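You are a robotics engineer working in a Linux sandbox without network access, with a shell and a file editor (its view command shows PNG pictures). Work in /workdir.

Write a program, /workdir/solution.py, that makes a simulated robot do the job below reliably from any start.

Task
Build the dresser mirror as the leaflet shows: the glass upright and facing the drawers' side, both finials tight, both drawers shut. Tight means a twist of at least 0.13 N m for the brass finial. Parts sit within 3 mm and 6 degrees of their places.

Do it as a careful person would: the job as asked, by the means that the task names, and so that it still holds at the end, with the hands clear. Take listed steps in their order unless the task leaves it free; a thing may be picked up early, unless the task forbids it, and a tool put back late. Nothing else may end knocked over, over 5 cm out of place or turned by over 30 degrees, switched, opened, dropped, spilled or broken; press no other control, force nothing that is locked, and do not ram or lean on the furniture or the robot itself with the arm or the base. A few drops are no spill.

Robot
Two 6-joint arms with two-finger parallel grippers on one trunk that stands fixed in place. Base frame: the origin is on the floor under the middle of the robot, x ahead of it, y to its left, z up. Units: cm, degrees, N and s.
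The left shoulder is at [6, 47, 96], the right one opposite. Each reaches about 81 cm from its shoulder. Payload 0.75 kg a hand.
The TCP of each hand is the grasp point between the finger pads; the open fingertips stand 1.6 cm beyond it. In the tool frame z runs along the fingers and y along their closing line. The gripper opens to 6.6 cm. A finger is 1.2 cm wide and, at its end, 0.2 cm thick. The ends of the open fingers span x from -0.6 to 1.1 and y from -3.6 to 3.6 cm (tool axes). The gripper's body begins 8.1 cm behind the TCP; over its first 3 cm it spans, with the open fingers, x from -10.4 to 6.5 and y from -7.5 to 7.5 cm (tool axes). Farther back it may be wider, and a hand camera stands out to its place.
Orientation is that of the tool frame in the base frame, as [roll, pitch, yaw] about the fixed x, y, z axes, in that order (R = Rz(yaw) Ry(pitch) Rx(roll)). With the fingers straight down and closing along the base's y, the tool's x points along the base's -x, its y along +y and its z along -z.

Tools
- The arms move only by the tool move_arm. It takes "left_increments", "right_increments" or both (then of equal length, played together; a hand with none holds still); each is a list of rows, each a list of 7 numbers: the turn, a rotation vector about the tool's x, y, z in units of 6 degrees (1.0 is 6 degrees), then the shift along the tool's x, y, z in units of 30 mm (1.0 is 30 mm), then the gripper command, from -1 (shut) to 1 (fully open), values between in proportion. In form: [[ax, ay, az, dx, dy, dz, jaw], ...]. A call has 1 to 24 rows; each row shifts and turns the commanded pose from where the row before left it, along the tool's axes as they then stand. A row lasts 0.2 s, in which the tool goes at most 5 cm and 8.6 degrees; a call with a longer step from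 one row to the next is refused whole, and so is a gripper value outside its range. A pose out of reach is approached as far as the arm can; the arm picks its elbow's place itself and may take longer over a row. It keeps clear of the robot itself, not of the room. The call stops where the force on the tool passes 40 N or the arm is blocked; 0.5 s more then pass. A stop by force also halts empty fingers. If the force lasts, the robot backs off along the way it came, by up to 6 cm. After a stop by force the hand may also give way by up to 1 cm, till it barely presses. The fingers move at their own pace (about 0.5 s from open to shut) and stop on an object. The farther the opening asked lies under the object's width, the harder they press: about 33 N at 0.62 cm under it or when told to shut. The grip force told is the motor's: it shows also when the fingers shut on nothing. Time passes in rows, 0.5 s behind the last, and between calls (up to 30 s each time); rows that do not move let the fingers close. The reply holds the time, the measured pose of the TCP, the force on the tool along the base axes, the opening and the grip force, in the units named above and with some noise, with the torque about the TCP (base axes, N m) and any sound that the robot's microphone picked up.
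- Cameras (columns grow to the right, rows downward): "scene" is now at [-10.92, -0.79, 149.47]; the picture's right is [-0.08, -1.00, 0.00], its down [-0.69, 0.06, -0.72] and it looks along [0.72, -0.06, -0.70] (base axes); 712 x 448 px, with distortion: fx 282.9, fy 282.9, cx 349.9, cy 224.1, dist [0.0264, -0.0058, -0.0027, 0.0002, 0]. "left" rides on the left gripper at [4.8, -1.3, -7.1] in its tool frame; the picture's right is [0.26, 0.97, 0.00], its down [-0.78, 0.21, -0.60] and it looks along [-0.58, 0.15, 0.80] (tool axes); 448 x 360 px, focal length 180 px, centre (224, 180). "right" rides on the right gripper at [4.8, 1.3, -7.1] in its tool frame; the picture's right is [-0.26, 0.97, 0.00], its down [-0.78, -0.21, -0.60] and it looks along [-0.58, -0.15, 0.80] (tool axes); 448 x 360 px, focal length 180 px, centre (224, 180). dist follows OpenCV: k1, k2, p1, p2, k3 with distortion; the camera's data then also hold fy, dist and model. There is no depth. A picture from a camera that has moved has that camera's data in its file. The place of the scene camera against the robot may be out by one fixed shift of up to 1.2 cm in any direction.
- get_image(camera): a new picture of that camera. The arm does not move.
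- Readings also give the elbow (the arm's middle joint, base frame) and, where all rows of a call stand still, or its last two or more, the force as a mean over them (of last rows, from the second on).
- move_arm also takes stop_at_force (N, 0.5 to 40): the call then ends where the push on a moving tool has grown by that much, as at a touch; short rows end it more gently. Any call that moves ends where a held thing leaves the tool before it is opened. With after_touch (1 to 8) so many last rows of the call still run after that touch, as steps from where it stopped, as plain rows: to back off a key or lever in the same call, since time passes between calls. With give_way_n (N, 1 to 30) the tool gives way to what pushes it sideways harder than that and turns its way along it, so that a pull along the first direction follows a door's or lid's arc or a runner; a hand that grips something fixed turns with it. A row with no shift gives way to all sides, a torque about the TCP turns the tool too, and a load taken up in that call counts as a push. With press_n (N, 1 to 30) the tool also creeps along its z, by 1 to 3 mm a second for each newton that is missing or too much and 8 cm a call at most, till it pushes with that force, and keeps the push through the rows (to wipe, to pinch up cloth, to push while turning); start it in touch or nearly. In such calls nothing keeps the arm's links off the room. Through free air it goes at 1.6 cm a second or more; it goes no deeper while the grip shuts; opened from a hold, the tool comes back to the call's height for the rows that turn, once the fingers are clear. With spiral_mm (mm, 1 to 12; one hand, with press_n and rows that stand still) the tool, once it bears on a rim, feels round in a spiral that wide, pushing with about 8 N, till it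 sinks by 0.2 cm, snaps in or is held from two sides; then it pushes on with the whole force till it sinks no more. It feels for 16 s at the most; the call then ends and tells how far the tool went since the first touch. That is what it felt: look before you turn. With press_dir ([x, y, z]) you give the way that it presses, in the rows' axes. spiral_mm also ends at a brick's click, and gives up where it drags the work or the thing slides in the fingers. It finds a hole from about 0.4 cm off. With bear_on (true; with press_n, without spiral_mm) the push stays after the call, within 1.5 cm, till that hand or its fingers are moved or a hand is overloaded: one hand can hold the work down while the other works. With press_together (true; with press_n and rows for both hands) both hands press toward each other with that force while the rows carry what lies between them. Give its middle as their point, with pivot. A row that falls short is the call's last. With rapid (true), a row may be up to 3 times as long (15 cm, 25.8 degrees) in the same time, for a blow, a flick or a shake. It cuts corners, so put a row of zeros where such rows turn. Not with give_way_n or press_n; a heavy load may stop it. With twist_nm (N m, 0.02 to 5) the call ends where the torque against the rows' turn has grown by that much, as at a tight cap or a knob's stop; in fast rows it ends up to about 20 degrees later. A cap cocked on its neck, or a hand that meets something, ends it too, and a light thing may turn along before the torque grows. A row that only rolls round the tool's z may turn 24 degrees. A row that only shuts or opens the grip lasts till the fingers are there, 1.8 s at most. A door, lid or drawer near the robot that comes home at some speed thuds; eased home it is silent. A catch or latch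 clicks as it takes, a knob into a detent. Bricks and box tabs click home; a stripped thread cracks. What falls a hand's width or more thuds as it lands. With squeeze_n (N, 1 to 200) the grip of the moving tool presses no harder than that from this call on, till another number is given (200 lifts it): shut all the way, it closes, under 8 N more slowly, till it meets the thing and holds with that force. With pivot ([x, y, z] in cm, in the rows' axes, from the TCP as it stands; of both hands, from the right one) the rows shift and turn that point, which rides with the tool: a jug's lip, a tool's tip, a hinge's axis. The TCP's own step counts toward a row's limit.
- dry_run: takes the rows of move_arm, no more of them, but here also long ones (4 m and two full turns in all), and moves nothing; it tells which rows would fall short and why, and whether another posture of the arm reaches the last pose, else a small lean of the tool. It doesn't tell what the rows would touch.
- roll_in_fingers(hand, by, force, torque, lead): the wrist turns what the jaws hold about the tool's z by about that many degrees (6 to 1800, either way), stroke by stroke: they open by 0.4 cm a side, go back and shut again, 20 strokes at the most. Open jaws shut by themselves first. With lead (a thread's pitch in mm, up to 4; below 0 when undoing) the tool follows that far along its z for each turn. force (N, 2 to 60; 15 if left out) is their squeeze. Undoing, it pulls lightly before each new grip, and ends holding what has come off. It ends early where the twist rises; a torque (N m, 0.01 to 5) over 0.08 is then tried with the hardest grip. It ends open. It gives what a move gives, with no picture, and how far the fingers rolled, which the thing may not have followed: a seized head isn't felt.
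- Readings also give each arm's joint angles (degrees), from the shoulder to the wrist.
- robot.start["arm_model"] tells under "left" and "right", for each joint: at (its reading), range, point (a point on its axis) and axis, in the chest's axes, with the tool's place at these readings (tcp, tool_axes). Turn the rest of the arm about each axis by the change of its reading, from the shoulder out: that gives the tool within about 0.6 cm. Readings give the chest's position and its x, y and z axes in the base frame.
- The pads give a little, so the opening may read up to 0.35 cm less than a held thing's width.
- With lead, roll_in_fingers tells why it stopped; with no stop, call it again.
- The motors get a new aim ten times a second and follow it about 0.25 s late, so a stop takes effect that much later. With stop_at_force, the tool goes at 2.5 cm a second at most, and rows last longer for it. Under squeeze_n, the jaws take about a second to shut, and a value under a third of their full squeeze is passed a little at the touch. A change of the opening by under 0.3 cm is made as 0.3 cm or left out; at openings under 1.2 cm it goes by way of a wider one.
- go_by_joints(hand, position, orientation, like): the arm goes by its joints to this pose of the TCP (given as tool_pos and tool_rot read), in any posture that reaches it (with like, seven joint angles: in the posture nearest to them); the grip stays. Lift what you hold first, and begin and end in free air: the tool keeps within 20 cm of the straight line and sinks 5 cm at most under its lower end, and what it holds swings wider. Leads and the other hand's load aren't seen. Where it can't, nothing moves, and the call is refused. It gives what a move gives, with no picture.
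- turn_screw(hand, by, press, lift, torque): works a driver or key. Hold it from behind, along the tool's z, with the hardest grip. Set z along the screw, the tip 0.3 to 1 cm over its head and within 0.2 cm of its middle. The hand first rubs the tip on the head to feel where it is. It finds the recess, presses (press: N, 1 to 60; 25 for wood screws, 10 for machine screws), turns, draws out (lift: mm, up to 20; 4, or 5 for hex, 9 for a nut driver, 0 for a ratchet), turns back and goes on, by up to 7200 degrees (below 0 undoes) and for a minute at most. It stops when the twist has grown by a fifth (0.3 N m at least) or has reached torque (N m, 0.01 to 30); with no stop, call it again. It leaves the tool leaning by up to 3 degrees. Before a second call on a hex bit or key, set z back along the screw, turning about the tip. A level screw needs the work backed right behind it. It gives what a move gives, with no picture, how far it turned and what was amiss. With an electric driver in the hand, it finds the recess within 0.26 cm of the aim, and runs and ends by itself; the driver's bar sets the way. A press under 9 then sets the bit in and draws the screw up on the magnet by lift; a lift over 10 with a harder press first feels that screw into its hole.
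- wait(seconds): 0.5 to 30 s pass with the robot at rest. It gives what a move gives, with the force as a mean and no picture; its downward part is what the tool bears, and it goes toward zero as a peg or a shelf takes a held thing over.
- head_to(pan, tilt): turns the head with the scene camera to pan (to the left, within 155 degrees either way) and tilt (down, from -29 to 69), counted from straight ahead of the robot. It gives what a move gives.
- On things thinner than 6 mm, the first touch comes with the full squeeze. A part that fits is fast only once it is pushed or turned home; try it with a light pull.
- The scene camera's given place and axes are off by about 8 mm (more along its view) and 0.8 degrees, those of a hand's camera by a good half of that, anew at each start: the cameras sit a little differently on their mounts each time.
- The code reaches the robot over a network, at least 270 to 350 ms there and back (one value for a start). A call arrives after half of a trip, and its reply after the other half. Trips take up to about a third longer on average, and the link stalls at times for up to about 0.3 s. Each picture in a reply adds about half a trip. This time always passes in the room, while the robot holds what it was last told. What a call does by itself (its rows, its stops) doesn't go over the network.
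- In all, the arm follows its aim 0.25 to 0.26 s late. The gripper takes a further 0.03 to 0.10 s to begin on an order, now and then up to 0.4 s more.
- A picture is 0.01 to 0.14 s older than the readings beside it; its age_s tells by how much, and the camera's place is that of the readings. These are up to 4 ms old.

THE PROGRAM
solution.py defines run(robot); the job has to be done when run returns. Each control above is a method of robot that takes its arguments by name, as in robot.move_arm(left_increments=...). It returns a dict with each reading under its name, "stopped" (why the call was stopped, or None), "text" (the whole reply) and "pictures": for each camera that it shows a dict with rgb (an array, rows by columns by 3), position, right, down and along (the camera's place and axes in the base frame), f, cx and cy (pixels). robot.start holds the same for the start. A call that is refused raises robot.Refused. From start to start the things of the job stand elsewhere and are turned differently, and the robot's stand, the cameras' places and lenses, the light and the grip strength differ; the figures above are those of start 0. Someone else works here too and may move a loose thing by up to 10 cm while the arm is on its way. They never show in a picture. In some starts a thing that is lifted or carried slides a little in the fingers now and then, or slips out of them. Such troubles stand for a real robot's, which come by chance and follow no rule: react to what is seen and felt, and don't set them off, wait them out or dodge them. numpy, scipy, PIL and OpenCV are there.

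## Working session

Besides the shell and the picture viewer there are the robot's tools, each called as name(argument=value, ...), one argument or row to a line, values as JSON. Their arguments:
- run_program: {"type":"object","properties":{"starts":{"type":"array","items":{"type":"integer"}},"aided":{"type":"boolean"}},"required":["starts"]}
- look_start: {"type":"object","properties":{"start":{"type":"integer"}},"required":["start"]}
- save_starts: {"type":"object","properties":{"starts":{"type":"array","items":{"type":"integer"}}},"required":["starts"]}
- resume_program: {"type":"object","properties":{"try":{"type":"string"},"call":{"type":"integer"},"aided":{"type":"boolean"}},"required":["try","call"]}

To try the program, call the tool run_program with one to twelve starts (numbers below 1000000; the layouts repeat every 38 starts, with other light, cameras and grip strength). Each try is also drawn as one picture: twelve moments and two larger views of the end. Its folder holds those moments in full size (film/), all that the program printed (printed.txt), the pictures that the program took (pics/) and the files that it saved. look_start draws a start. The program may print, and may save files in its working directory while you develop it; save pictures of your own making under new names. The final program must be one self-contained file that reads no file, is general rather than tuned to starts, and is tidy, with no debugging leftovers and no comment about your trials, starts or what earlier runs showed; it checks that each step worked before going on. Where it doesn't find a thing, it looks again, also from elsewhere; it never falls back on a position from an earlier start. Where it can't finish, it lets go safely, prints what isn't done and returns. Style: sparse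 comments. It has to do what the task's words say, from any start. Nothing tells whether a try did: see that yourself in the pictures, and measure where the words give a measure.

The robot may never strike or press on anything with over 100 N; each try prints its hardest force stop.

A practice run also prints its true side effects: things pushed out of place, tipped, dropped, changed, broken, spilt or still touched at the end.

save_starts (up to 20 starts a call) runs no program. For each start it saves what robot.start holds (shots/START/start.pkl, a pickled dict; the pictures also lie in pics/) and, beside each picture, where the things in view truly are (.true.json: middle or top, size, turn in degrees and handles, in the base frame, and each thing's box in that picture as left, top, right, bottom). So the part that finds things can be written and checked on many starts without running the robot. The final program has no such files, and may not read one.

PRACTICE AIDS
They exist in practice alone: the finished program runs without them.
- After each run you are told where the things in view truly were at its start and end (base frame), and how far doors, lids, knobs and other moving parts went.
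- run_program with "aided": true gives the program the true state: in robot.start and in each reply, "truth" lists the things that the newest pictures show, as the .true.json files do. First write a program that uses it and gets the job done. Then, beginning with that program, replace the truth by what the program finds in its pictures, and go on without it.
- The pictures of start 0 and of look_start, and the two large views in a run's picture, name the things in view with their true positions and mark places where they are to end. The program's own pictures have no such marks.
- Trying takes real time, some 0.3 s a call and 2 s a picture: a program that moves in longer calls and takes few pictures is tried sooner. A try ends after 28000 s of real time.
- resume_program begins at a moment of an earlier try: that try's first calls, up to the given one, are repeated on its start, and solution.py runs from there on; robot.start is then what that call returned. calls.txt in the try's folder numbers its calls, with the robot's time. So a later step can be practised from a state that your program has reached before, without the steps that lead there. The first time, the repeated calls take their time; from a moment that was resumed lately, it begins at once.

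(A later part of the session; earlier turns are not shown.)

```bash
cd /workdir/dev; cat src/a_geometry.py src/b_solids.py src/c_parts.py src/d_robot.py
```

```text
"""Builds the dresser mirror: uprights, mirror, crest rail, finials, drawers.

Parts are found by fitting solid models to the edges in the pictures. One Kalman filter holds the
parts' poses together with the errors of the arms and cameras. Units: cm, N, radians.
"""
import collections
import contextlib
import itertools
import math

import cv2
import numpy as np
from scipy import ndimage
from scipy.sparse import csgraph
from scipy.spatial.transform import Rotation

DEG = math.pi / 180
X, Y, Z = np.eye(3)


# ---------------------------------------------------------------- geometry

def norm(v):
    return float(np.linalg.norm(v))


def unit(v):
    return np.asarray(v, float) / norm(v)


def rot(v):
    return cv2.Rodrigues(np.asarray(v, float))[0]


def rotvec(R):
    return Rotation.from_matrix(R).as_rotvec()


def pose(R=None, p=(0, 0, 0)):
    T = np.eye(4)
    if R is not None:
        T[:3, :3] = R
    T[:3, 3] = p
    return T


def shift(x=0.0, y=0.0, z=0.0):
    return pose(None, (x, y, z))


def turn(axis, angle):
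    return pose(rot(np.asarray(axis, float) * angle))


def inv(T):
    out = np.zeros(T.shape)
    out[..., :3, :3] = np.swapaxes(T[..., :3, :3], -1, -2)
    out[..., :3, 3:] = -out[..., :3, :3] @ T[..., :3, 3:]
    out[..., 3, 3] = 1
    return out


def apply(T, points):
    """One point or an array of points under one pose or an array of poses."""
    points = np.asarray(points, float)
    offset = T[..., :3, 3] if points.ndim == 1 else T[..., None, :3, 3]
    return points @ np.swapaxes(T[..., :3, :3], -1, -2) + offset


def frame(z, x):
    """Rotation with the given z axis and its x axis as near to x as can be."""
    z = unit(z)
    x = unit(np.asarray(x, float) - z * np.dot(x, z))
    return np.column_stack([x, np.cross(z, x), z])


def nudged(T, d):
    """T shifted by d[:3] and turned about its own origin by d[3:], both along the outer axes."""
    return pose(rot(d[3:]) @ T[:3, :3], T[:3, 3] + d[:3])


def gap(A, B):
    """The nudge that takes A to B."""
    return np.concatenate([B[:3, 3] - A[:3, 3], rotvec(B[:3, :3] @ A[:3, :3].T)])


def blend(A, B, t):
    return nudged(A, gap(A, B) * t)


def angle_between(a, b):
    return math.acos(np.clip(np.dot(unit(a), unit(b)), -1, 1))


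def heading(v):
    return math.atan2(v[1], v[0])


def wrap(a):
    return (a + math.pi) % (2 * math.pi) - math.pi


def skew(v):
    return np.array([[0, -v[2], v[1]], [v[2], 0, -v[0]], [-v[1], v[0], 0]])


def adjoint(T):
    """Maps a small shift and turn along T's own axes to a twist about the base's origin."""
    R = T[:3, :3]
    return np.block([[R, skew(T[:3, 3]) @ R], [np.zeros((3, 3)), R]])


def spins(axis, angles):
    """Poses that turn about axis number 0, 1 or 2 by each of the angles."""
    angles = np.asarray(angles, float)
    T = np.tile(np.eye(4), angles.shape + (1, 1))
    i, j = (axis + 1) % 3, (axis + 2) % 3
    T[..., i, i] = T[..., j, j] = np.cos(angles)
    T[..., j, i] = np.sin(angles)
    T[..., i, j] = -T[..., j, i]
    return T


def shifts(points):
    T = np.tile(np.eye(4), np.shape(points)[:-1] + (1, 1))
    T[..., :3, 3] = points
    return T




# ---------------------------------------------------------------- solid models

NOTHING, WOOD, PALE, BRASS, BOARD, TABLE, HOLE, GLASS, ROBOT, PAPER = range(10)


class Solid:
    """Convex body between two matching rings of corners."""

    def __init__(self, a, b, material):
        a, b = np.asarray(a, float), np.asarray(b, float)
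        n = len(a)
        self.material = material
        self.corners = np.vstack([a, b])
        self.centre = self.corners.mean(0)
        self.radius = np.linalg.norm(self.corners - self.centre, axis=1).max()
        a2, b2 = np.roll(a, -1, 0), np.roll(b, -1, 0)
        normals = np.vstack([np.cross(a2 - b, b2 - a), np.cross(a, a2).sum(0), np.cross(b, b2).sum(0)])
        normals /= np.linalg.norm(normals, axis=1, keepdims=True)
        anchors = np.vstack([(a + a2 + b + b2) / 4, a[:1], b[:1]])
        self.normals = normals * np.sign(((anchors - self.centre) * normals).sum(1))[:, None]
        self.offsets = (self.normals * anchors).sum(1)
        self.edges = [e for i in range(n) for e in
                      ((a[i], b[i], i, (i - 1) % n), (a[i], a2[i], i, n), (b[i], b2[i], i, n + 1))]


def box(x0, x1, y0, y1, z0, z1, material, taper=0.0):
    def ring(z, d):
        return [(x0 + d, y0 + d, z), (x1 - d, y0 + d, z), (x1 - d, y1 - d, z), (x0 + d, y1 - d, z)]
    return [Solid(ring(z0, 0), ring(z1, taper), material)]


def lathe(profile, material, at=np.eye(4), sides=16):
    t = np.arange(sides) * 2 * math.pi / sides
    rings = [apply(at, np.column_stack([r * np.cos(t), r * np.sin(t), np.full(sides, z)])) for z, r in profile]
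    return [Solid(a, b, material) for a, b in zip(rings, rings[1:])]


def arch(half, thick, base, side, top, material):
    """Board standing in the xz plane whose top is a circular arc."""
    rise = top - side
    r = (half * half + rise * rise) / (2 * rise)
    outline = [(x, top - r + math.sqrt(r * r - x * x)) for x in np.linspace(-half, half, 11)]
    outline += [(half, base), (-half, base)]
    return [Solid(*[[(x, y, z) for x, z in outline] for y in (-thick / 2, thick / 2)], material)]


class Shape:
    """Solids with points strung along their edges, except those at or under a height where shadow hides them."""

    def __init__(self, solids, spacing=0.2, shaded=-np.inf):
        self.solids = solids
        self.corners = np.vstack([s.corners for s in solids])
        self.low, self.high = self.corners.min(0), self.corners.max(0)
        rows = []
        for s in solids:
            for p, q, f, g in s.edges:
                n = max(1, round(norm(q - p) / spacing + 0.013))
                t = (np.arange(n)[:, None] + 0.5) / n
                rest = np.concatenate([unit(q - p), s.normals[f], s.normals[g]])
                rows.append(np.hstack([p + t * (q - p), np.tile(rest, (n, 1))]))
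        rows = np.vstack(rows)
        self.points, self.tangents, self.face_a, self.face_b = np.split(rows[rows[:, 2] > shaded + 0.01], 4, axis=1)
        self.sharp = (self.face_a * self.face_b).sum(1) < 0.8

    def outline(self, eye):
        """Indices of the points on creases or on the silhouette, as seen from eye."""
        a = ((eye - self.points) * self.face_a).sum(1) > 0
        b = ((eye - self.points) * self.face_b).sum(1) > 0
        return np.flatnonzero((a != b) | (a & self.sharp))

    def depth_inside(self, points):
        """How far each point lies inside the shape; negative outside."""
        return np.max([(s.offsets - points @ s.normals.T).min(1) for s in self.solids], axis=0)


def cast(items, eye, rays):
    """Distance, material, normal and item number of what each unit ray from eye meets first."""
    n = len(rays)
    depth, material, normal, owner = np.full(n, 1e4), np.zeros(n, int), np.zeros((n, 3)), np.full(n, -1)
    for k, (shape, T) in enumerate(items):
        o, d = apply(inv(T), eye), rays @ T[:3, :3]
        for s in shape.solids:
            c = s.centre - o
            reach = c @ c - s.radius ** 2
            i = np.flatnonzero(d @ c > math.sqrt(reach)) if reach > 0 else np.arange(n)
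            if not len(i):
                continue
            slope = d[i] @ s.normals.T
            slope[slope == 0] = 1e-12
            t = (s.offsets - s.normals @ o) / slope
            entering = np.where(slope < 0, t, -1e9)
            face = entering.argmax(1)
            near = entering[np.arange(len(i)), face]
            hit = (near > 0) & (near < np.where(slope > 0, t, 1e9).min(1)) & (near < depth[i])
            i = i[hit]
            depth[i], material[i], owner[i] = near[hit], s.material, k
            normal[i] = s.normals[face[hit]] @ T[:3, :3].T
    return depth, material, normal, owner
# ---------------------------------------------------------------- the kit

PLINTH_TOP, UPRIGHT_LENGTH, TENON, STUD, RAIL_BASE = 5.8, 16.5, 2.0, 2.4, 1.1
MORTISE_X, MORTISE_Y, GROOVE_END, PIN_Z = 8.8, 1.2, 8.72, 7.38
DRAWER_X, DRAWER_Z, DRAWER_LENGTH, PLINTH_FRONT = 3.5, 1.5, 8.58, -5.2
FINIAL_BELT, PITCH, BOARD_THICKNESS, REST_HEIGHT = 2.1, 0.1, 0.9, 0.8
BLOCKS = (25.03, 11.5)
BOTH = (-1, 1)


def plinth_solids():
    solids = box(-11.2, 11.2, -5.2, 5.2, 0.8, PLINTH_TOP, WOOD)
    for s in BOTH:
        x = s * MORTISE_X
        solids += box(x - 0.73, x + 0.73, MORTISE_Y - 0.73, MORTISE_Y + 0.73, 5.79, 5.805, HOLE)
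        solids += box(s * 0.54, s * 6.46, -5.205, -5.19, 1.65, 4.78, HOLE)
    return solids


def upright_solids():
    """Origin at the tenon's shoulder, groove toward +x."""
    solids = box(-1.1, 1.1, -1, 1, 0, GROOVE_END, WOOD) + box(-1.1, 0.52, -1, 1, GROOVE_END, UPRIGHT_LENGTH, WOOD)
    for s in BOTH:
        solids += box(0.52, 1.1, s * 0.42, s, GROOVE_END, UPRIGHT_LENGTH, WOOD)
    solids += box(-0.73, 0.73, -0.73, 0.73, 0, -TENON, PALE, taper=0.05)
    return solids + lathe([(UPRIGHT_LENGTH, 0.26), (UPRIGHT_LENGTH + STUD, 0.26)], BRASS, sides=12)


def mirror_solids():
    """Origin at the middle of the lower edge, glass toward -y."""
    solids = arch(6.02, 1.28, 11.95, 13.04, 14.2, WOOD) + box(-6.02, 6.02, -0.65, 0.65, 0.1, 1.26, WOOD)
    solids += box(-6.02, 6.02, -0.1, 0, 1.26, 11.95, GLASS) + box(-6.02, 6.02, 0, 0.1, 1.26, 11.95, GLASS)
    for s in BOTH:
        solids += box(s * 6.02, s * 7.19, -0.7, 0.7, 0, 13.18, WOOD)
        solids += lathe([(7.19, 0.26), (8.2, 0.26)], BRASS, shift(z=PIN_Z) @ turn(Y, s * 90 * DEG), 12)
    return solids


def rail_solids():
    solids = box(-10.4, 10.4, -1.2, 1.2, 0, RAIL_BASE, WOOD) + arch(4.91, 1.16, 1.05, RAIL_BASE, 3.6, WOOD)
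    for s in BOTH:
        solids += lathe([(-0.005, 0.38), (RAIL_BASE + 0.005, 0.38)], HOLE, shift(s * MORTISE_X), 12)
    return solids


def drawer_solids():
    """Origin at the bottom behind the front panel, box toward +y; the back is bevelled."""
    half, low, high, back = 2.885, 0.1, 3.12, DRAWER_LENGTH - 0.15
    solids = box(-3.15, 3.15, -0.64, 0, 0, 3.48, WOOD) + box(-half, half, 0, back, low, 0.45, PALE)
    solids += box(-half, half, 8.0, back, 0.45, high, PALE)
    for s in BOTH:
        solids += box(s * (half - 0.41), s * half, 0, 8.0, 0.45, high, PALE)
    solids.append(Solid(*[[(d - half, y, low + d), (half - d, y, low + d), (half - d, y, high - d), (d - half, y, high - d)]
                          for y, d in ((back, 0), (DRAWER_LENGTH, 0.15))], PALE))
    knob = [(0, 0.25), (0.45, 0.25), (1.05, 0.6), (1.48, 0.52)]
    return solids + lathe(knob, BRASS, shift(0, -0.6, 1.73) @ turn(X, 90 * DEG), 12)


def finial_solids():
    """Origin in the middle of the foot."""
    body = [(0, 0.9), (0.35, 0.9), (0.7, 0.6), (1.55, 1.2), (2.65, 1.2), (3.0, 0.75), (3.25, 0.25), (3.5, 0.35),
            (3.7, 0.12)]
    return lathe(body, BRASS, sides=20) + lathe([(-0.005, 0.28), (0.01, 0.28)], HOLE, sides=12)


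def board_solids():
    """Origin in the middle of the top, x along it to the robot's right."""
    solids = box(-37, 37, -16, 16, -BOARD_THICKNESS, 0, BOARD)
    for x in (-29, -19):
        solids += box(x - 0.5, x + 0.5, -13, -2, 0, REST_HEIGHT, PALE)
    for s, t in itertools.product(BOTH, BOTH):
        x = BLOCKS[0] + 5 * s
        solids += box(x - 0.8, x + 0.8, BLOCKS[1] + 0.75 * t, BLOCKS[1] + 1.96 * t, 0, 1.6, PALE)
    for x in (27, 33):
        solids += lathe([(0, 0.27), (1.0, 0.27)], PALE, shift(x, -9), 12)
    return solids


SHAPES = {"plinth": Shape(plinth_solids(), shaded=0.8), "upright": Shape(upright_solids()),
          "mirror": Shape(mirror_solids()), "rail": Shape(rail_solids()), "drawer": Shape(drawer_solids()),
          "finial": Shape(finial_solids(), 0.1), "board": Shape(board_solids(), 0.3)}


# ---------------------------------------------------------------- the robot's build

SIDES = {"left": 1, "right": -1}
LOWER = np.radians([-175, -104, 2, -175, -105, -175])
UPPER = np.radians([175, 70, 178, 175, 126, 175])
SHOULDER, ELBOW, FOREARM, HAND = np.array([6.0, 47.0, 96.0]), np.array([5.955, 0, 30.0]), 30.0, 19.975
FLANGE = pose(rot(Y * 90 * DEG), (HAND, 0, 0))
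FULL_OPENING = 6.6


def links(side, q):
    """Frames behind the six joints and the tool's frame, for one or many sets of joint angles."""
    q = np.moveaxis(np.asarray(q, float), -1, 0)
    steps = [shift(*SHOULDER * (1, side, 1)) @ spins(2, -side * q[0]), spins(1, q[1]),
             shift(*ELBOW) @ spins(1, q[2] - 90 * DEG), shift(FOREARM) @ spins(0, -side * q[3]),
             spins(1, q[4]), spins(0, -side * q[5]), FLANGE]
    return list(itertools.accumulate(steps, np.matmul))


def forward(side, q):
    return links(side, q)[-1]


def inverse(side, T):
    """Joint angles with the wrist bent forward, for one or many tool poses; NaN where out of reach."""
    w = T[..., :3, 3] - HAND * T[..., :3, 2] - SHOULDER * (1, side, 1)
    yaw, out, up = np.arctan2(w[..., 1], w[..., 0]), np.hypot(w[..., 0], w[..., 1]), w[..., 2]
    upper, span = norm(ELBOW), np.hypot(out, up)
    cosine = (upper ** 2 + span ** 2 - FOREARM ** 2) / (2 * upper * span)
    lean = np.arctan2(out, up) - np.arccos(np.clip(cosine, -1, 1))
    slope = np.arctan2(out - upper * np.sin(lean), up - upper * np.cos(lean))
    shoulder = lean - math.atan2(ELBOW[0], ELBOW[2])
    M = inv(spins(2, yaw) @ spins(1, slope - 90 * DEG)) @ T @ inv(FLANGE)
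    q = np.stack([-side * yaw, shoulder, slope - shoulder, -side * np.arctan2(M[..., 1, 0], -M[..., 2, 0]),
                  np.arccos(np.clip(M[..., 0, 0], -1, 1)), -side * np.arctan2(M[..., 0, 1], M[..., 0, 2])], axis=-1)
    return np.where((cosine < 1)[..., None], q, np.nan)


def screws(side, q):
    """Twist of the tool about the base's origin for each joint, as columns."""
    frames = links(side, q)
    axes = np.array([sign * T[:3, k] for T, k, sign in zip(frames, (2, 1, 1, 0, 1, 0), (-side, 1, 1, -side, 1, -side))])
    return np.hstack([np.cross([T[:3, 3] for T in frames[:6]], axes), axes]).T


def posture_change(a, b):
    return np.abs(a - b) @ (1, 1, 1, 1, 1, 0.05)


def camera_mount(side):
    return pose(frame([-0.5765, 0.153 * side, 0.803], [0.256 * side, 0.9665, 0]), (4.84, -1.22 * side, -7.14))


def finger_shape(s):
    """The finger on side s of the tool's y, with the jaws shut."""
    tip = [(0.15, -0.11 * s, 1.94), (0.81, -0.11 * s, 1.65), (0.81, 0.01 * s, 1.65), (0.15, 0.01 * s, 1.94)]
    root = [(-1.82, 0.43 * s, -3.5), (1.83, 0.43 * s, -3.5), (1.83, 2.34 * s, -3.5), (-1.82, 2.34 * s, -3.5)]
    return Shape([Solid(tip, root, ROBOT)])


def knuckle_shape(s):
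    side_view = [(-1.9, -3.2), (1.8, -3.2), (2.4, -4.4), (2.5, -5.2), (2.2, -8.1), (-2.4, -8.1), (-2.4, -5.4)]
    return Shape([Solid(*[[(x, s * y, z) for x, z in side_view] for y in (0.35, 2.7)], ROBOT)], 10)


FINGERS = {s: finger_shape(s) for s in BOTH}
KNUCKLES = {s: knuckle_shape(s) for s in BOTH}
HAND_BOXES = [(-2.7, 2.7, -7.5, 7.5, -11.1, -8.1), (2.7, 6.5, -3.2, 3.2, -10.5, -6.2),
              (-11.5, -2.7, -2.3, 2.3, -15, -9.0), (-2.7, 2.7, -2.7, 2.7, -22, -11.1)]
FOREARM_BOX, UPPER_ARM_BOX = (-32, 2, -3.5, 3.5, -3.5, 3.5), (-3, 8, -4, 4, -3, 33)
HAND_SHAPE = Shape([s for b in HAND_BOXES for s in box(*b, ROBOT)], 10)
FOREARM_SHAPE = Shape(box(*FOREARM_BOX, ROBOT), 10)
```

```bash
cd /workdir/dev; cat src/e_vision.py src/f_belief.py
```

```text
# ---------------------------------------------------------------- pictures

DIRECTIONS = 12
GREY, RED, BUFF, YELLOW, ANY = range(5)
HUE = np.array([ANY, RED, BUFF, YELLOW, GREY, BUFF, RED, ANY, GREY, GREY])


def soft_step(x):
    return 0.5 + 0.5 * np.tanh(x)


class Picture:
    def __init__(self, data):
        self.rgb, self.f = data["rgb"], data["f"]
        self.centre = np.array([data["cx"], data["cy"]]) - 0.5
        self.told = pose(frame(data["along"], data["right"]), data["position"])
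        self.height, self.width = self.rgb.shape[:2]
        if "dist" in data:
            lens, ideal = [np.array([[self.f, 0, self.centre[0]], [0, fy, self.centre[1]], [0, 0, 1]])
                           for fy in (data["fy"], self.f)]
            maps = cv2.initUndistortRectifyMap(lens, data["dist"], None, ideal, (self.width, self.height), cv2.CV_32F)
            self.rgb = cv2.remap(self.rgb, *maps, cv2.INTER_CUBIC, borderMode=cv2.BORDER_REPLICATE)
        self.smooth = cv2.GaussianBlur(self.rgb.astype(np.float32), (0, 0), 0.6)
        self.edge_maps, self.hues, self.relative = self.oriented_edges(), None, None

    def sort_colours(self, white):
        """How likely each pixel is grey, red, buff or yellow, given the colour of the grey board."""
        self.relative = self.smooth / np.float32(white)
        L = np.log(cv2.GaussianBlur(self.relative, (0, 0), 0.5) + 0.04)
        a, b = L[..., 0] - L[..., 1], L[..., 1] - L[..., 2]
        angle = np.arctan2(a, b) / DEG
        red, yellow = soft_step((angle - 43) / 4), soft_step((24.5 - angle) / 3)
        vivid = soft_step((a + b - 0.32 + 0.1 * red) / 0.08)
        self.hues = np.array([1 - vivid, vivid * red, vivid * (1 - red - yellow), vivid * yellow, 0 * a])

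    def contrast(self, uv, inward, hue):
        """How much more of the hue lies just inside each edge point than just outside."""
        return self.hues[(hue, *self.pixels(uv + 1.6 * inward))] - self.hues[(hue, *self.pixels(uv - 1.6 * inward))]

    def evidence(self, uv, direction, inward, hue):
        return self.edge_maps[(direction, *self.pixels(uv))] + 0.4 * self.contrast(uv, inward, hue)

    def oriented_edges(self):
        """For each direction, how clearly an edge with that normal passes each pixel, from 0 to 1."""
        gx, gy = [cv2.Sobel(self.smooth, cv2.CV_32F, *d, scale=1 / 8) for d in ((1, 0), (0, 1))]
        level = (cv2.blur(self.smooth.mean(2), (5, 5)) + 30) ** 2
        xx, xy, yy = [cv2.GaussianBlur((a * b).sum(2), (0, 0), 0.8) / level for a, b in ((gx, gx), (gx, gy), (gy, gy))]
        maps = []
        for k in range(DIRECTIONS):
            c, s = math.cos(k * math.pi / DIRECTIONS), math.sin(k * math.pi / DIRECTIONS)
            across = c * c * xx + 2 * c * s * xy + s * s * yy
            v = np.maximum(across - 4 * (xx + yy - across), 0)
            maps.append(cv2.GaussianBlur(v / (v + 0.08 ** 2), (0, 0), 1.0))
        return np.array(maps)

    def project(self, camera, points):
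        local = apply(inv(camera), points)
        return local[..., :2] / np.maximum(local[..., 2:], 0.5) * self.f + self.centre

    def rays(self, camera, uv):
        d = np.column_stack([(uv - self.centre) / self.f, np.ones(len(uv))])
        return d / np.linalg.norm(d, axis=1, keepdims=True) @ camera[:3, :3].T

    def contains(self, uv, margin=4):
        return ((uv > margin) & (uv < (self.width - 1 - margin, self.height - 1 - margin))).all(-1)

    def pixels(self, uv):
        """Row and column indices."""
        return (np.clip(uv[..., 1] + 0.5, 0, self.height - 1).astype(int),
                np.clip(uv[..., 0] + 0.5, 0, self.width - 1).astype(int))

    def pixel_jacobian(self, camera, points):
        """How each point's pixel moves with a twist of the point: points x 2 x 6."""
        local = apply(inv(camera), points)
        depth = local[:, 2, None, None]
        g = self.f / depth * np.concatenate([np.tile(np.eye(2), (len(local), 1, 1)), -local[:, :2, None] / depth], 2)
        g = g @ camera[:3, :3].T
        return np.concatenate([g, np.cross(points[:, None], g)], 2)

    def nearest_edge(self, uv, normal, hue, spread):
        """Offset along each inward normal to the likeliest edge in the picture, and its weight from 0 to 1."""
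        reach = math.ceil(2.5 * spread) + 1
        steps = np.arange(-reach, reach + 0.1, 0.5)
        line = uv[:, None] + steps[:, None] * normal[:, None]
        tangent = normal[:, None, ::-1] * (1, -1)
        colours = np.mean([cv2.remap(self.smooth, (line + a * tangent).astype(np.float32), None, cv2.INTER_LINEAR,
                                     borderMode=cv2.BORDER_REPLICATE) for a in (-1.2, 0, 1.2)], axis=0)
        level = ndimage.uniform_filter1d(colours.mean(2), 9, axis=1)[:, 1:-1] + 30
        slope = np.linalg.norm(colours[:, 2:] - colours[:, :-2], axis=2) / level
        before, here, after, steps = slope[:, :-2], slope[:, 1:-1], slope[:, 2:], steps[2:-2]
        weight = ((here >= before) & (here > after)) * here ** 2 / (here ** 2 + 0.1 ** 2)
        contrast = self.contrast(line[:, 2:-2], normal[:, None], hue[:, None])
        weight = weight * np.exp(-0.5 * (steps / spread) ** 2) * np.clip(0.5 + contrast, 0, 1)
        best = np.arange(len(uv)), weight.argmax(1)
        fraction = (before - after)[best] / np.minimum((before - 2 * here + after)[best], -1e-6)
        return steps[best[1]] + 0.25 * np.clip(fraction, -1, 1), weight[best]


class Outline:
    """The visible edge points of item number k among the placed shapes."""

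    def __init__(self, picture, camera, items, k):
        shape, T = items[k]
        eye = camera[:3, 3]
        i = shape.outline(apply(inv(T), eye))
        points = apply(T, shape.points[i])
        uv = picture.project(camera, points)
        tangent = picture.project(camera, points + 0.02 * shape.tangents[i] @ T[:3, :3].T) - uv
        tangent /= np.linalg.norm(tangent, axis=1, keepdims=True) + 1e-9
        ok = picture.contains(uv) & ((points - eye) @ camera[:3, 2] > 1)
        i, uv, distance = i[ok], uv[ok], np.linalg.norm(points[ok] - eye, axis=1)
        normal = tangent[ok, ::-1] * (-1, 1)
        rays = picture.rays(camera, np.vstack([uv + a * normal for a in (-0.4, 0.4, -3, 3)]))
        depth, material, facing, owner = [a.reshape(4, len(i), *a.shape[1:]) for a in cast(items, eye, rays)]
        slack = 0.08 + 2.5 * distance / picture.f + 0.3 * ~shape.sharp[i]
        inner = (owner[:2] == k) & (np.abs(depth[:2] - distance) < slack)
        own = inner.any(0) & (depth[:2].min(0) > distance - slack)
        silhouette = material[0] != material[1]
        if shape.solids[0].material == ROBOT:
            ok = own & silhouette
        else:
            crease = ((facing[0] * facing[1]).sum(1) < 0.75) | (np.abs(depth[0] - depth[1]) > 2 * slack)
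            ok = own & (silhouette | crease) & (material != ROBOT).all(0)
        direction = np.round(np.arctan2(normal[:, 1], normal[:, 0]) / math.pi * DIRECTIONS).astype(int) % DIRECTIONS
        cell = np.column_stack([np.floor(uv / 2), direction // 3])
        ok = np.flatnonzero(ok)[np.unique(cell[ok], axis=0, return_index=True)[1]]
        self.points, self.tangents, self.direction = shape.points[i[ok]], shape.tangents[i[ok]], direction[ok]
        self.normal = np.where(inner[1, ok, None], normal[ok], -normal[ok])
        self.clearness = np.where(silhouette[ok], 1, 0.3)
        hues = HUE[material[:2, ok]]
        self.hue = np.where(hues[0] == hues[1], ANY, np.where(inner[1, ok], hues[1], hues[0]))


# ---------------------------------------------------------------- what is known, and how well

def spread6(cm, degrees):
    return np.concatenate([np.broadcast_to(cm, 3), np.broadcast_to(degrees, 3) * DEG])


class Belief:
    """Joint covariance of the nodes, which keep their own means."""

    def __init__(self):
        self.P, self.nodes, self.rng = np.zeros((0, 0)), [], np.random.default_rng(0)

    def enrol(self, node, sd):
        n = len(self.P)
        self.P = np.pad(self.P, (0, len(sd)))
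        self.P[n:, n:] = np.diag(np.square(sd))
        self.nodes.append(node)
        return slice(n, n + len(sd))

    def save(self):
        return self.P.copy(), [(node.parent, node.mean) for node in self.nodes]

    def restore(self, saved, step=None):
        self.P = saved[0].copy()
        for node, (parent, mean) in zip(self.nodes, saved[1]):
            node.parent, node.mean = parent, mean
            if step is not None:
                node.nudge(step[node.slot])

    def remap(self, slot, rows, noise=0):
        """The errors in slot become rows times all errors, plus new noise."""
        F = np.eye(len(self.P))
        F[slot] = rows
        self.P = F @ self.P @ F.T
        self.P[slot, slot] += noise

    def select(self, slot):
        return np.eye(len(self.P))[slot]


class Frame:
    """An uncertain pose on a parent, or in the base frame."""

    def __init__(self, belief, parent, mean, sd):
        self.belief, self.parent, self.mean = belief, parent, mean
        self.slot = belief.enrol(self, sd)

    def pose(self):
        return self.parent.pose() @ self.mean if self.parent else self.mean

    def jacobian(self):
        own = adjoint(self.pose()) @ self.belief.select(self.slot)
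        return own + self.parent.jacobian() if self.parent else own

    def nudge(self, d):
        self.mean = self.mean @ pose(rot(d[3:]), d[:3])

    def attach(self, parent):
        T = self.pose()
        self.belief.remap(self.slot, adjoint(inv(T)) @ (self.jacobian() - parent.jacobian()))
        self.parent, self.mean = parent, inv(parent.pose()) @ T

    def turn_over(self, T):
        """Takes T, a pose in which the thing looks the same, for its pose."""
        step = inv(self.pose()) @ T
        self.belief.remap(self.slot, adjoint(inv(step)) @ self.belief.select(self.slot))
        self.mean = self.mean @ step

    def loosen(self, sd, axes=np.eye(4), keep=np.ones(6)):
        """Adds doubt along axes given in the frame itself; where keep is 0 the old doubt is dropped."""
        A = adjoint(axes)
        rows = A @ np.diag(keep) @ adjoint(inv(axes)) @ self.belief.select(self.slot)
        self.belief.remap(self.slot, rows, A @ np.diag(np.square(sd)) @ A.T)

    def reset(self, parent, mean, sd, axes=np.eye(4)):
        self.parent, self.mean = parent, mean
        self.loosen(sd, axes, np.zeros(6))


class Joints:
    """An arm's true tool pose: its readings plus lasting and passing errors of the joints."""

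    LASTING = np.radians([1.3, 0.4, 0.6, 2.8, 1.0, 2.5])
    PASSING = np.radians([0.12, 0.12, 0.2, 0.25, 0.25, 0.25])

    def __init__(self, belief, side):
        self.belief, self.side, self.mean, self.parent, self.read = belief, side, np.zeros(12), None, None
        self.slot = belief.enrol(self, np.concatenate([self.LASTING, self.PASSING]))

    def error(self):
        return self.mean[:6] + self.mean[6:]

    def angles(self):
        return self.read + self.error()

    def pose(self):
        return forward(self.side, self.angles())

    def jacobian(self):
        return np.tile(screws(self.side, self.angles()), 2) @ self.belief.select(self.slot)

    def nudge(self, d):
        self.mean = self.mean + d

    def loosen(self, scale):
        self.belief.P[self.slot, self.slot] += np.diag(np.append(scale * self.LASTING, np.zeros(6)) ** 2)

    def take_reading(self, q):
        if self.read is not None:
            fade = math.exp(-posture_change(q, self.read) / (60 * DEG))
            keep = np.repeat([1, fade], 6)
            noise = np.concatenate([np.zeros(6), self.PASSING ** 2 * (1 - fade ** 2)])
            self.belief.remap(self.slot, keep[:, None] * self.belief.select(self.slot), np.diag(noise))
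            self.mean = self.mean * keep
        self.read = q


Support = collections.namedtuple("Support", "share amount merit")


class Fit:
    """Moves the belief to where the outlines of some frames lie on the edges of one picture."""

    def __init__(self, picture, camera, placed, frames):
        self.picture, self.camera, self.placed, self.belief = picture, camera, placed, camera.belief
        self.saved, self.frames, self.support = self.belief.save(), frames, {}
        self.step = np.zeros(len(self.belief.P))
        self.trace()
        if self.outlines and self.search():
            self.trace()
        for spread in (2.0, 1.3, 0.9):
            self.refine(spread)
        self.trace()
        for spread in (0.9, 0.7, 0.7):
            information = self.refine(spread)
        P = self.belief.P @ np.linalg.inv(np.eye(len(self.step)) + information @ self.belief.P)
        self.belief.P = (P + P.T) / 2

    def undo(self):
        self.belief.restore(self.saved)

    def trace(self):
        frames, items = self.placed()
        C = self.camera.pose()
        found = {f: Outline(self.picture, C, items, frames.index(f)) for f in self.frames}
        self.outlines = {f: o for f, o in found.items() if len(o.points) >= 8}

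    def linearise(self, f):
        C, points = self.camera.pose(), apply(f.pose(), self.outlines[f].points)
        return (points, self.picture.project(C, points), self.picture.pixel_jacobian(C, points),
                f.jacobian() - self.camera.jacobian())

    def search(self):
        """Random search along the directions in which the doubt moves the outlines by a pixel or more."""
        rng = self.belief.rng
        values, vectors = np.linalg.eigh(self.belief.P)
        root = vectors * np.sqrt(np.maximum(values, 0))
        shares = np.sqrt([len(o.points) for o in self.outlines.values()])
        columns = []
        for (f, o), share in zip(self.outlines.items(), shares / shares.sum()):
            _, uv, G, D = self.linearise(f)
            i = rng.permutation(len(uv))[:int(300 * share) + 1]
            columns.append((uv[i], G[i] @ D @ root, o.direction[i], o.normal[i], o.hue[i]))
        uv, A, *kind = [np.concatenate(c) for c in zip(*columns)]
        squares, axes = np.linalg.eigh(np.tensordot(A, A, ((0, 1), (0, 1))) / len(uv))
        if squares[-1] < 1.2 ** 2:
            return False
        axes = axes.T[-8:][squares[-8:] > 0.4 ** 2]
        A = A @ axes.T

        def score(z):
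            return self.picture.evidence(uv + np.tensordot(z, A, (1, 2)), *kind).mean(1) - 0.004 * (z ** 2).sum(1)

        z = 1.2 * rng.normal(size=(4000, len(axes)))
        for width in (0.4, 0.25, 0.15, 0.08, 0.04):
            z = z[np.argsort(-score(z))[:40]]
            z = np.vstack([z, np.repeat(z, 30, 0) + width * rng.normal(size=(1200, len(axes)))])
        self.step = root @ axes.T @ z[score(z).argmax()]
        self.belief.restore(self.saved, self.step)
        return True

    def refine(self, spread):
        n, C = len(self.step), self.camera.pose()
        information, pull, self.support = np.zeros((n, n)), np.zeros(n), {}
        for f, o in self.outlines.items():
            points, uv, G, D = self.linearise(f)
            J = np.column_stack([np.einsum("ni,nij->nj", o.normal, G), o.clearness == 1])
            offset, weight = self.picture.nearest_edge(uv, o.normal, o.hue, spread)
            self.support[f] = Support(np.average(weight > 0.1, weights=o.clearness), o.clearness.sum(),
                                      (self.picture.evidence(uv, o.direction, o.normal, o.hue) - 0.3).sum())
            JW = J.T * weight / (1 + (1.5 * offset / spread) ** 2) / spread ** 2
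            # The edges of one part share their errors, in pose and in thickness, so many points add little.
            middle = points.mean(0)
            pixel = norm(middle - C[:3, 3]) / self.picture.f
            shared, D = 0.3 * np.eye(7), np.vstack([D, np.zeros(n)])
            shared[:6, :6] = adjoint(pose(C[:3, :3], middle)) * spread6(pixel * np.array([0.2, 0.2, 0.7]), 0.15)
            damping = np.linalg.inv(np.eye(7) + JW @ J @ shared @ shared.T)
            information += D.T @ damping @ JW @ J @ D
            pull += D.T @ damping @ JW @ (offset + J @ D @ self.step)
        P = self.belief.P
        self.step = P @ np.linalg.solve(np.eye(n) + information @ P, pull)
        self.belief.restore(self.saved, self.step)
        return information
```

```bash
cd /workdir/dev; cat src/j_find.py; awk 'length>124 {print FILENAME": "FNR": "length}' src/*.py
```

```text
# ---------------------------------------------------------------- finding things

def resting(kind, *turns):
    """The shape turned about x or y by so many degrees, set down on z = 0 with its middle over the origin."""
    shape, poses = SHAPES[kind], []
    for steps in turns:
        T = np.eye(4)
        for axis, degrees in zip((X, Y, X), steps):
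            T = turn(axis, degrees * DEG) @ T
        middle = apply(T, (shape.low + shape.high) / 2)
        poses.append(shift(-middle[0], -middle[1], -apply(T, shape.corners)[:, 2].min()) @ T)
    return np.array(poses)


RESTS = {"plinth": np.eye(4)[None],
         "upright": resting("upright", (0, -90), (0, 90), (90, 0), (-90, 0)),
         "mirror": resting("mirror", (0, 0), (-90, 0), (90, 0)),
         "rail": resting("rail", (0, 0), (90, 0), (103, 0)),
         "drawer": resting("drawer", (0, 0), (182.5, 0), (0, 90, -2), (0, -90, -2), (-90, 0)),
         "finial": resting("finial", (0, -90), (0, 0))}
FIXTURES = {"mirror": [shift(*BLOCKS)],
            "upright": [shift(-15.85, y, 1.9) @ turn(Y, -90 * DEG) for y in (-5, -11)]}
LONG = ("upright", "rail")
RIMMED_BOARD = Shape(box(-37, 37, -16, 16, -1, 0, BOARD) + box(-45, 45, -20, 23, -1.1, -1, TABLE), 50)


class Skin:
    """Points spread over what can be seen of a shape, with their normals and hues, and its edges from many sides."""

    def __init__(self, shape, count=260):
        rng, hits, edges, shots = np.random.default_rng(0), [], [], 60
        self.centre, radius = (shape.low + shape.high) / 2, norm(shape.high - shape.low) / 2
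        blank = Picture(dict(rgb=np.zeros((128, 128, 3)), f=240, cx=64, cy=64, along=Z, right=X, position=0 * Z))
        turns = Rotation.random(shots, random_state=0).as_matrix()
        for R in turns:
            rays = np.column_stack([rng.uniform(-0.01, 0.01, (150, 2)), np.ones(150)]) @ R.T
            eye = self.centre - 100 * radius * R[:, 2]
            depth, material, normal, _ = cast([(shape, np.eye(4))], eye, rays)
            hits.append(np.column_stack([eye + depth[:, None] * rays, normal, HUE[material]])[material != NOTHING])
            outline = Outline(blank, pose(R, self.centre - 4 * radius * R[:, 2]), [(shape, np.eye(4))], 0)
            i = np.linspace(0, len(outline.points) - 1, 70).astype(int)
            length = np.sqrt(outline.clearness[i]) * len(outline.points) * radius / 40 / len(i)
            edges.append(np.column_stack([outline.points[i], outline.tangents[i], length]))
        hits = rng.permutation(np.vstack(hits))
        self.area = 16 * radius ** 2 * len(hits) / (150 * shots) / count
        self.points, self.normals, self.hues = hits[:count, :3], hits[:count, 3:6], hits[:count, 6].astype(int)
        self.sides, self.edges = -turns[:, :, 2], np.array(edges)


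SKINS = {kind: Skin(RIMMED_BOARD, 900) if kind == "board" else Skin(shape) for kind, shape in SHAPES.items()}
SKINS["leaflet"] = Skin(LEAFLET_SHAPE, 1200)


class Leftover:
    """The colours and edges in a picture that the known things do not account for."""

    def __init__(self, world, picture):
        self.picture, self.camera = picture, picture.camera.pose()
        uv = np.mgrid[1:picture.height + 1:3, 1:picture.width + 1:3][::-1]
        rays = picture.rays(self.camera, uv.reshape(2, -1).T)
        depth, material = cast(world.placed()[1], self.camera[:3, 3], rays)[:2]
        _, y, z = apply(inv(world.board.pose()), self.camera[:3, 3] + depth[:, None] * rays).T

        def enlarged(values):
            return np.kron(values.reshape(uv.shape[1:]), np.ones((3, 3), np.uint8))[:picture.height, :picture.width]

        def spread(mask, width):
            return cv2.dilate(enlarged(mask), np.ones((width, width))) > 0

        self.depth = enlarged(depth)
        self.gain = picture.hues - 0.5
        self.gain[ANY] = 0
        # Highlights on the brass are white.
        self.gain[YELLOW] = ndimage.grey_closing(self.gain[YELLOW], 5)
        outside = world.board.known & (np.isin(material, (NOTHING, ROBOT)) | (y < -19.5))
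        for hue in (RED, BUFF, YELLOW):
            self.gain[hue][spread(outside | (HUE[material] == hue), 4) & (self.gain[hue] > 0)] = 0
        self.bare_table = ~spread(outside | (material != TABLE) | (y > 30), 9)
        self.bare_plinth = ~spread((material != WOOD) | (np.abs(z - PLINTH_TOP) > 0.25), 5)
        bare = self.bare_table | self.bare_plinth | ~spread(material != BOARD, 9)
        self.edges = (np.array([cv2.dilate(m, np.ones((2, 2))) for m in picture.edge_maps]) - 0.4) * bare

    def score(self, skin, poses):
        """Pixels of the right hue or on an edge, less those that are not, which a shape would cover at each pose."""
        local, f = inv(self.camera) @ poses, self.picture.f

        def sight(points):
            depth = np.maximum(points[..., 2], 1)
            uv = points[..., :2] / depth[..., None] * f + self.picture.centre
            pixels = self.picture.pixels(uv)
            seen = self.picture.contains(uv, 0) & (depth > 1) & (np.linalg.norm(points, axis=2) < self.depth[pixels] + 1)
            return pixels, seen * f / depth

        points, normals = apply(local, skin.points), skin.normals @ np.swapaxes(local[:, :3, :3], 1, 2)
        pixels, scale = sight(points)
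        size = np.maximum(-np.einsum("nki,nki->nk", points, normals), 0) * scale ** 3 / f
        colour = 2 * skin.area * (size * self.gain[(skin.hues, *pixels)]).sum(1)
        edges = skin.edges[((inv(local)[:, :3, 3] - skin.centre) @ skin.sides.T).argmax(1)]
        points = apply(local, edges[..., :3])
        across = np.cross(points, edges[..., 3:6] @ np.swapaxes(local[:, :3, :3], 1, 2))
        direction = np.round(np.arctan2(across[..., 1], across[..., 0]) / math.pi * DIRECTIONS).astype(int) % DIRECTIONS
        pixels, scale = sight(points)
        return colour + 3 * (edges[..., 6] * scale * self.edges[(direction, *pixels)]).sum(1)

    def overlap(self, part):
        """Yellow pixels within a brass part's silhouette, the others within it, and the yellow ones round it."""
        eye, corners = self.camera[:3, 3], self.picture.project(self.camera, apply(part.pose(), part.corners))
        low, high = np.clip([corners.min(0) - 5, corners.max(0) + 5], 0, (self.picture.width, self.picture.height))
        uv = np.mgrid[int(low[0]):int(high[0]), int(low[1]):int(high[1])].reshape(2, -1).T
        pixels = self.picture.pixels(uv)
        inside = cast([(part.shape, part.pose())], eye, self.picture.rays(self.camera, uv))[0] < self.depth[pixels].clip(0, 999) + 1
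        yellow = self.gain[YELLOW][pixels] > 0
        return np.array([(inside & yellow).sum(), (inside & ~yellow).sum(), (~inside & yellow).sum()])


def climb(score, states, widths, rng, keep):
    """Hill climbing from the best of the states, not all in one place; returns them from the best down, with scores."""
    states = states[np.argsort(-score(states))[:20 * keep]]
    crowding = np.tril(np.linalg.norm(states[:, None, :2] - states[:, :2], axis=2) < 6).sum(1)
    states = states[crowding <= keep / 2][:keep]
    for scale in (1, 0.7, 0.5, 0.3, 0.2, 0.1):
        trials = states[:, None] + scale * np.asarray(widths) * rng.normal(size=(len(states), 14, len(widths)))
        trials[:, 0] = states
        scores = score(trials.reshape(-1, len(widths))).reshape(len(states), -1)
        states = trials[np.arange(len(states)), scores.argmax(1)]
    order = np.argsort(-scores.max(1))
    return states[order], scores.max(1)[order]


def ground_poses(states):
    """Poses on a level from x, y, z and heading."""
    return shifts(states[..., :3]) @ spins(2, states[..., 3])


def find_board(world, picture):
    leftover, board = Leftover(world, picture), world.board
    states = world.rng.uniform((30, -40, BOARD_HEIGHT, -115 * DEG), (75, 40, BOARD_HEIGHT, -65 * DEG), (1500, 4))
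    best = climb(lambda s: leftover.score(SKINS["board"], ground_poses(s)), states, (2, 3, 0, 0.06), world.rng, 12)[0][0]
    board.reset(None, ground_poses(best), spread6((1.2, 1.2, 0.3), (0.1, 0.1, 1.5)))
    board.known = True
    world.balance(picture)
    fit = world.fit(picture, [board])
    board.known = board in fit.support and fit.support[board].share > 0.6
    if not board.known:
        fit.undo()
    return board.known


def find_leaflet(world, picture):
    """The pose in the board's frame where the leaflet covers most white and least table, or None."""
    leftover, B = Leftover(world, picture), world.board.pose()
    bright = soft_step((picture.relative.min(2) - 1.1) / 0.1)
    leftover.gain[GREY] = bright * picture.hues[GREY] * (leftover.depth < 1000) - picture.hues[BUFF] - 0.1

    def score(s):
        behind_board = s[:, 1] - 21 * np.abs(np.sin(s[:, 3])) > 15
        return leftover.score(SKINS["leaflet"], B @ ground_poses(s)) * behind_board

    states = world.rng.uniform((-55, 17, -BOARD_THICKNESS, -0.5), (55, 40, -BOARD_THICKNESS, 0.5), (2000, 4))
    states, scores = climb(score, states, (3, 3, 0, 0.1), world.rng, 24)
    say('leaflet', states[0], scores[0])
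    return ground_poses(states[0]) if scores[0] > 500 else None


def level(world, part, points):
    """Height in the board's frame of what bears the part at these places of that frame."""
    on_board = (np.abs(points[..., :2]) < (37, 16)).all(-1)
    height = np.where(on_board, 0, -BOARD_THICKNESS)
    if part.kind == "upright":
        height = np.where((np.abs(points[..., :2] - (-24, -8)) < 5.5).all(-1), REST_HEIGHT, height)
    if world.plinth.known:
        local = apply(inv(world.plinth.pose()) @ world.board.pose(), points[..., :3] * (1, 1, 0))
        height = np.where((np.abs(local[..., :2]) < (11.2, 5.2)).all(-1), PLINTH_TOP, height)
    return height


def grounded(world, part, states, rest):
    """Poses in the board's frame at these places and headings; from beside the board a part may lean on its edge."""
    places = np.column_stack([states[:, :2], level(world, part, states)])
    poses = ground_poses(np.column_stack([places, states[:, 3]])) @ rest
    beyond = np.abs(places[:, :2]) - (37, 16)
    outward = np.eye(3)[beyond.argmax(1)] * np.sign(places)
    reach = np.einsum("nki,ni->nk", apply(poses, part.corners) - places[:, None], outward).max(1)
    leans = (0 < beyond.max(1)) & (beyond.max(1) < reach - 0.3) & (part.kind != "finial")
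    hinges = shifts(places + outward * reach[:, None]) @ spins(2, np.arctan2(outward[:, 1], outward[:, 0]))
    poses = hinges @ spins(1, leans * BOARD_THICKNESS / np.maximum(reach + beyond.max(1), 1)) @ inv(hinges) @ poses
    return propped(world, part, poses) if part.seen and part.kind in LONG else poses


def propped(world, part, poses):
    """Tilts those poses of a long part at which only one end is over the plinth."""
    size = part.shape.high - part.shape.low
    middles, ahead = apply(poses, part.centre), poses[:, :3, size.argmax()] * (1, 1, 0)
    slopes, steps = np.radians(np.arange(-42, 43, 3))[:, None], np.linspace(-0.47, 0.47, 21) * size.max()
    ends = level(world, part, middles[:, None] + steps[:, None] * ahead[:, None])
    i = np.flatnonzero((ends.max(1) == PLINTH_TOP) & (ends[:, len(steps) // 2] < PLINTH_TOP))
    below = level(world, part, middles[i, None, None] + (np.cos(slopes) * steps)[..., None] * ahead[i, None, None])
    heights = (below - np.sin(slopes) * steps).max(2)
    hinges = shifts(middles[i]) @ spins(2, np.arctan2(ahead[i, 1], ahead[i, 0]))
    raised = shifts(np.outer(heights.min(1) - ends[i, len(steps) // 2], Z))
    poses[i] = raised @ hinges @ spins(1, -slopes[heights.argmin(1), 0]) @ inv(hinges) @ poses[i]
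    return poses


def likely_places(world, part, leftovers, rest, near):
    """A few distinct poses, in the board's frame, where the part at that rest covers what is left over."""
    skin, B, rng = SKINS[part.kind], world.board.pose(), world.rng
    hue = YELLOW if part.kind == "finial" else RED
    seeds = []
    for leftover in leftovers:
        edged, edges = leftover.edges.max(0) > 0.35, skin.edges[..., :3].reshape(-1, 3)
        clues = [(leftover.gain[hue] > 0.2, skin.points[skin.hues == hue], 1200, 8)]
        # The drawers have the table's colour, and the frame has the plinth's.
        if part.kind == "drawer":
            clues.append((leftover.bare_table & edged, edges, 2400, 8))
        if part.seen and part.kind in LONG:
            clues.append((leftover.bare_plinth & edged, edges, 1200, 1))
        for mask, marks, count, raised in clues:
            if mask.any():
                C, yaw = inv(B) @ leftover.camera, rng.uniform(-math.pi, math.pi, count)
                rays = leftover.picture.rays(C, rng.choice(np.argwhere(mask)[:, ::-1], count))
                mark = (spins(2, yaw)[:, :3, :3] @ apply(rest, rng.choice(marks, count))[..., None])[..., 0]
                mark[::raised, 2] += PLINTH_TOP
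                spots = C[:3, 3] + rays * ((mark[:, 2] - C[2, 3]) / np.minimum(rays[:, 2], -0.01))[:, None] - mark
                seeds.append(np.column_stack([spots, yaw]))
    states = np.vstack(seeds or [np.zeros((0, 4))])
    ok = (np.abs(states[:, :2] - (0, 2)) < (62, 22)).all(1)
    if near is not None:
        ok &= np.linalg.norm(states[:, :2] - apply(inv(B), near)[:2], axis=1) < 18
    if not ok.any():
        return []

    def score(s):
        poses = B @ grounded(world, part, s, rest)
        return sum(leftover.score(skin, poses) for leftover in leftovers)

    size, distinct = norm(part.shape.high - part.shape.low), []
    states, scores = climb(score, states[ok], (0.3 + size / 25, 0.3 + size / 25, 0, 0.1 + 1.5 / size), rng, 70)
    for state in states[scores > max(0.25 * scores[0], 8)]:
        if all(norm(state[:2] - s[:2]) > 1 + size / 10 or abs(math.sin(state[3] - s[3])) > 0.4 for s in distinct):
            distinct.append(state)
    either_way = [s + (0, 0, 0, a) for s in distinct[:3] for a in (0, math.pi)[:1 + (part.kind != "rail")]]
    return grounded(world, part, np.array(either_way), rest) if distinct else []


def try_place(world, part, T, doubt, pictures):
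    """Puts the part at T on the board and fits it to the pictures; returns their support for it."""
    middle = apply(T, part.centre)
    part.reset(world.board, T, doubt, inv(T) @ shift(*middle))
    part.known, supports = True, []
    for picture in pictures:
        supports += world.fit(picture, [part]).support.values()
    shares, amounts, merits = np.reshape(supports, (-1, 3)).T
    return Support(shares @ amounts / max(amounts.sum(), 1), amounts.sum(), merits.sum())


FLAT, ASKEW = spread6((0.4, 0.4, 0.03), (0.2, 0.2, 4)), spread6((0.5, 0.5, 0.5), (7, 7, 5))


def find(world, part, pictures, near=None, share=0.6):
    """Searches pictures that were all taken from where the cameras are now."""
    part.known, saved, trials = False, world.belief.save(), []
    leftovers = [Leftover(world, picture) for picture in pictures]

    def consider(poses, doubt, enough=0.8):
        for T in poses:
            support = try_place(world, part, T, doubt, pictures)
            colour = sum(leftover.score(SKINS[part.kind], part.pose()[None])[0] for leftover in leftovers)
            merit, share = support.merit, support.share
            if part.kind == "finial":
                hit, wrong, missed = sum(leftover.overlap(part) for leftover in leftovers)
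                merit, share = merit + 0.1 * (hit - wrong), max(share, hit / max(hit + wrong + missed, 1))
            world.belief.restore(saved)
            part.known = False
            trials.append((merit * (colour > 8 and support.amount > 15), share, T, doubt))
        trials.sort(key=lambda t: -t[0])
        return bool(trials) and trials[0][0] > 0 and trials[0][1] > enough

    seat = [] if part.seat is None else [inv(world.board.pose()) @ world.plinth.pose() @ part.seat]
    if not consider(FIXTURES.get(part.kind, []) + seat, FLAT, 0.68):
        for i, rest in enumerate(RESTS[part.kind]):
            good = consider(likely_places(world, part, leftovers, rest, near), FLAT)
            if good and i == 0 and not part.seen:
                break
        else:
            consider([t[2] for t in trials[:3] if part.kind != "finial"], ASKEW)
    world.trials = trials
    if trials and trials[0][0] > 0 and trials[0][1] > share:
        try_place(world, part, *trials[0][2:], pictures)
        as_packed = not part.seen and any(trials[0][2] is T for T in FIXTURES.get(part.kind, []))
        part.examined = as_packed if part.kind == "upright" else near is not None
        part.seen, part.doubted = True, False
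        if seat and trials[0][2] is seat[0]:
            part.attach(world.plinth)
            part.fitted = True
    return part.known


def find_in_hand(world, arm, picture):
    """Seeks a held part that has swung about the pads."""
    part, pinch, saved = arm.held, shift(*arm.grasp.pinch), world.belief.save()

    def swung(angle):
        world.belief.restore(saved)
        part.mean = pinch @ turn(Y, angle) @ inv(pinch) @ part.mean
        world.unsettle(part, 1.5)
        support = world.fit(picture, [part]).support.get(part)
        return support.merit if support and support.share > 0.65 else 0

    angle = max(np.radians(np.arange(-90, 91, 10)), key=swung)
    say('  swung', angle / DEG, swung(angle))
    if not swung(angle):
        world.belief.restore(saved)


src/g_arm.py: 153: 161
src/h_space.py: 98: 127
src/i_world.py: 144: 126
src/j_find.py: 111: 132
src/k_grasp.py: 165: 173
src/n_plinth.py: 79: 141
```

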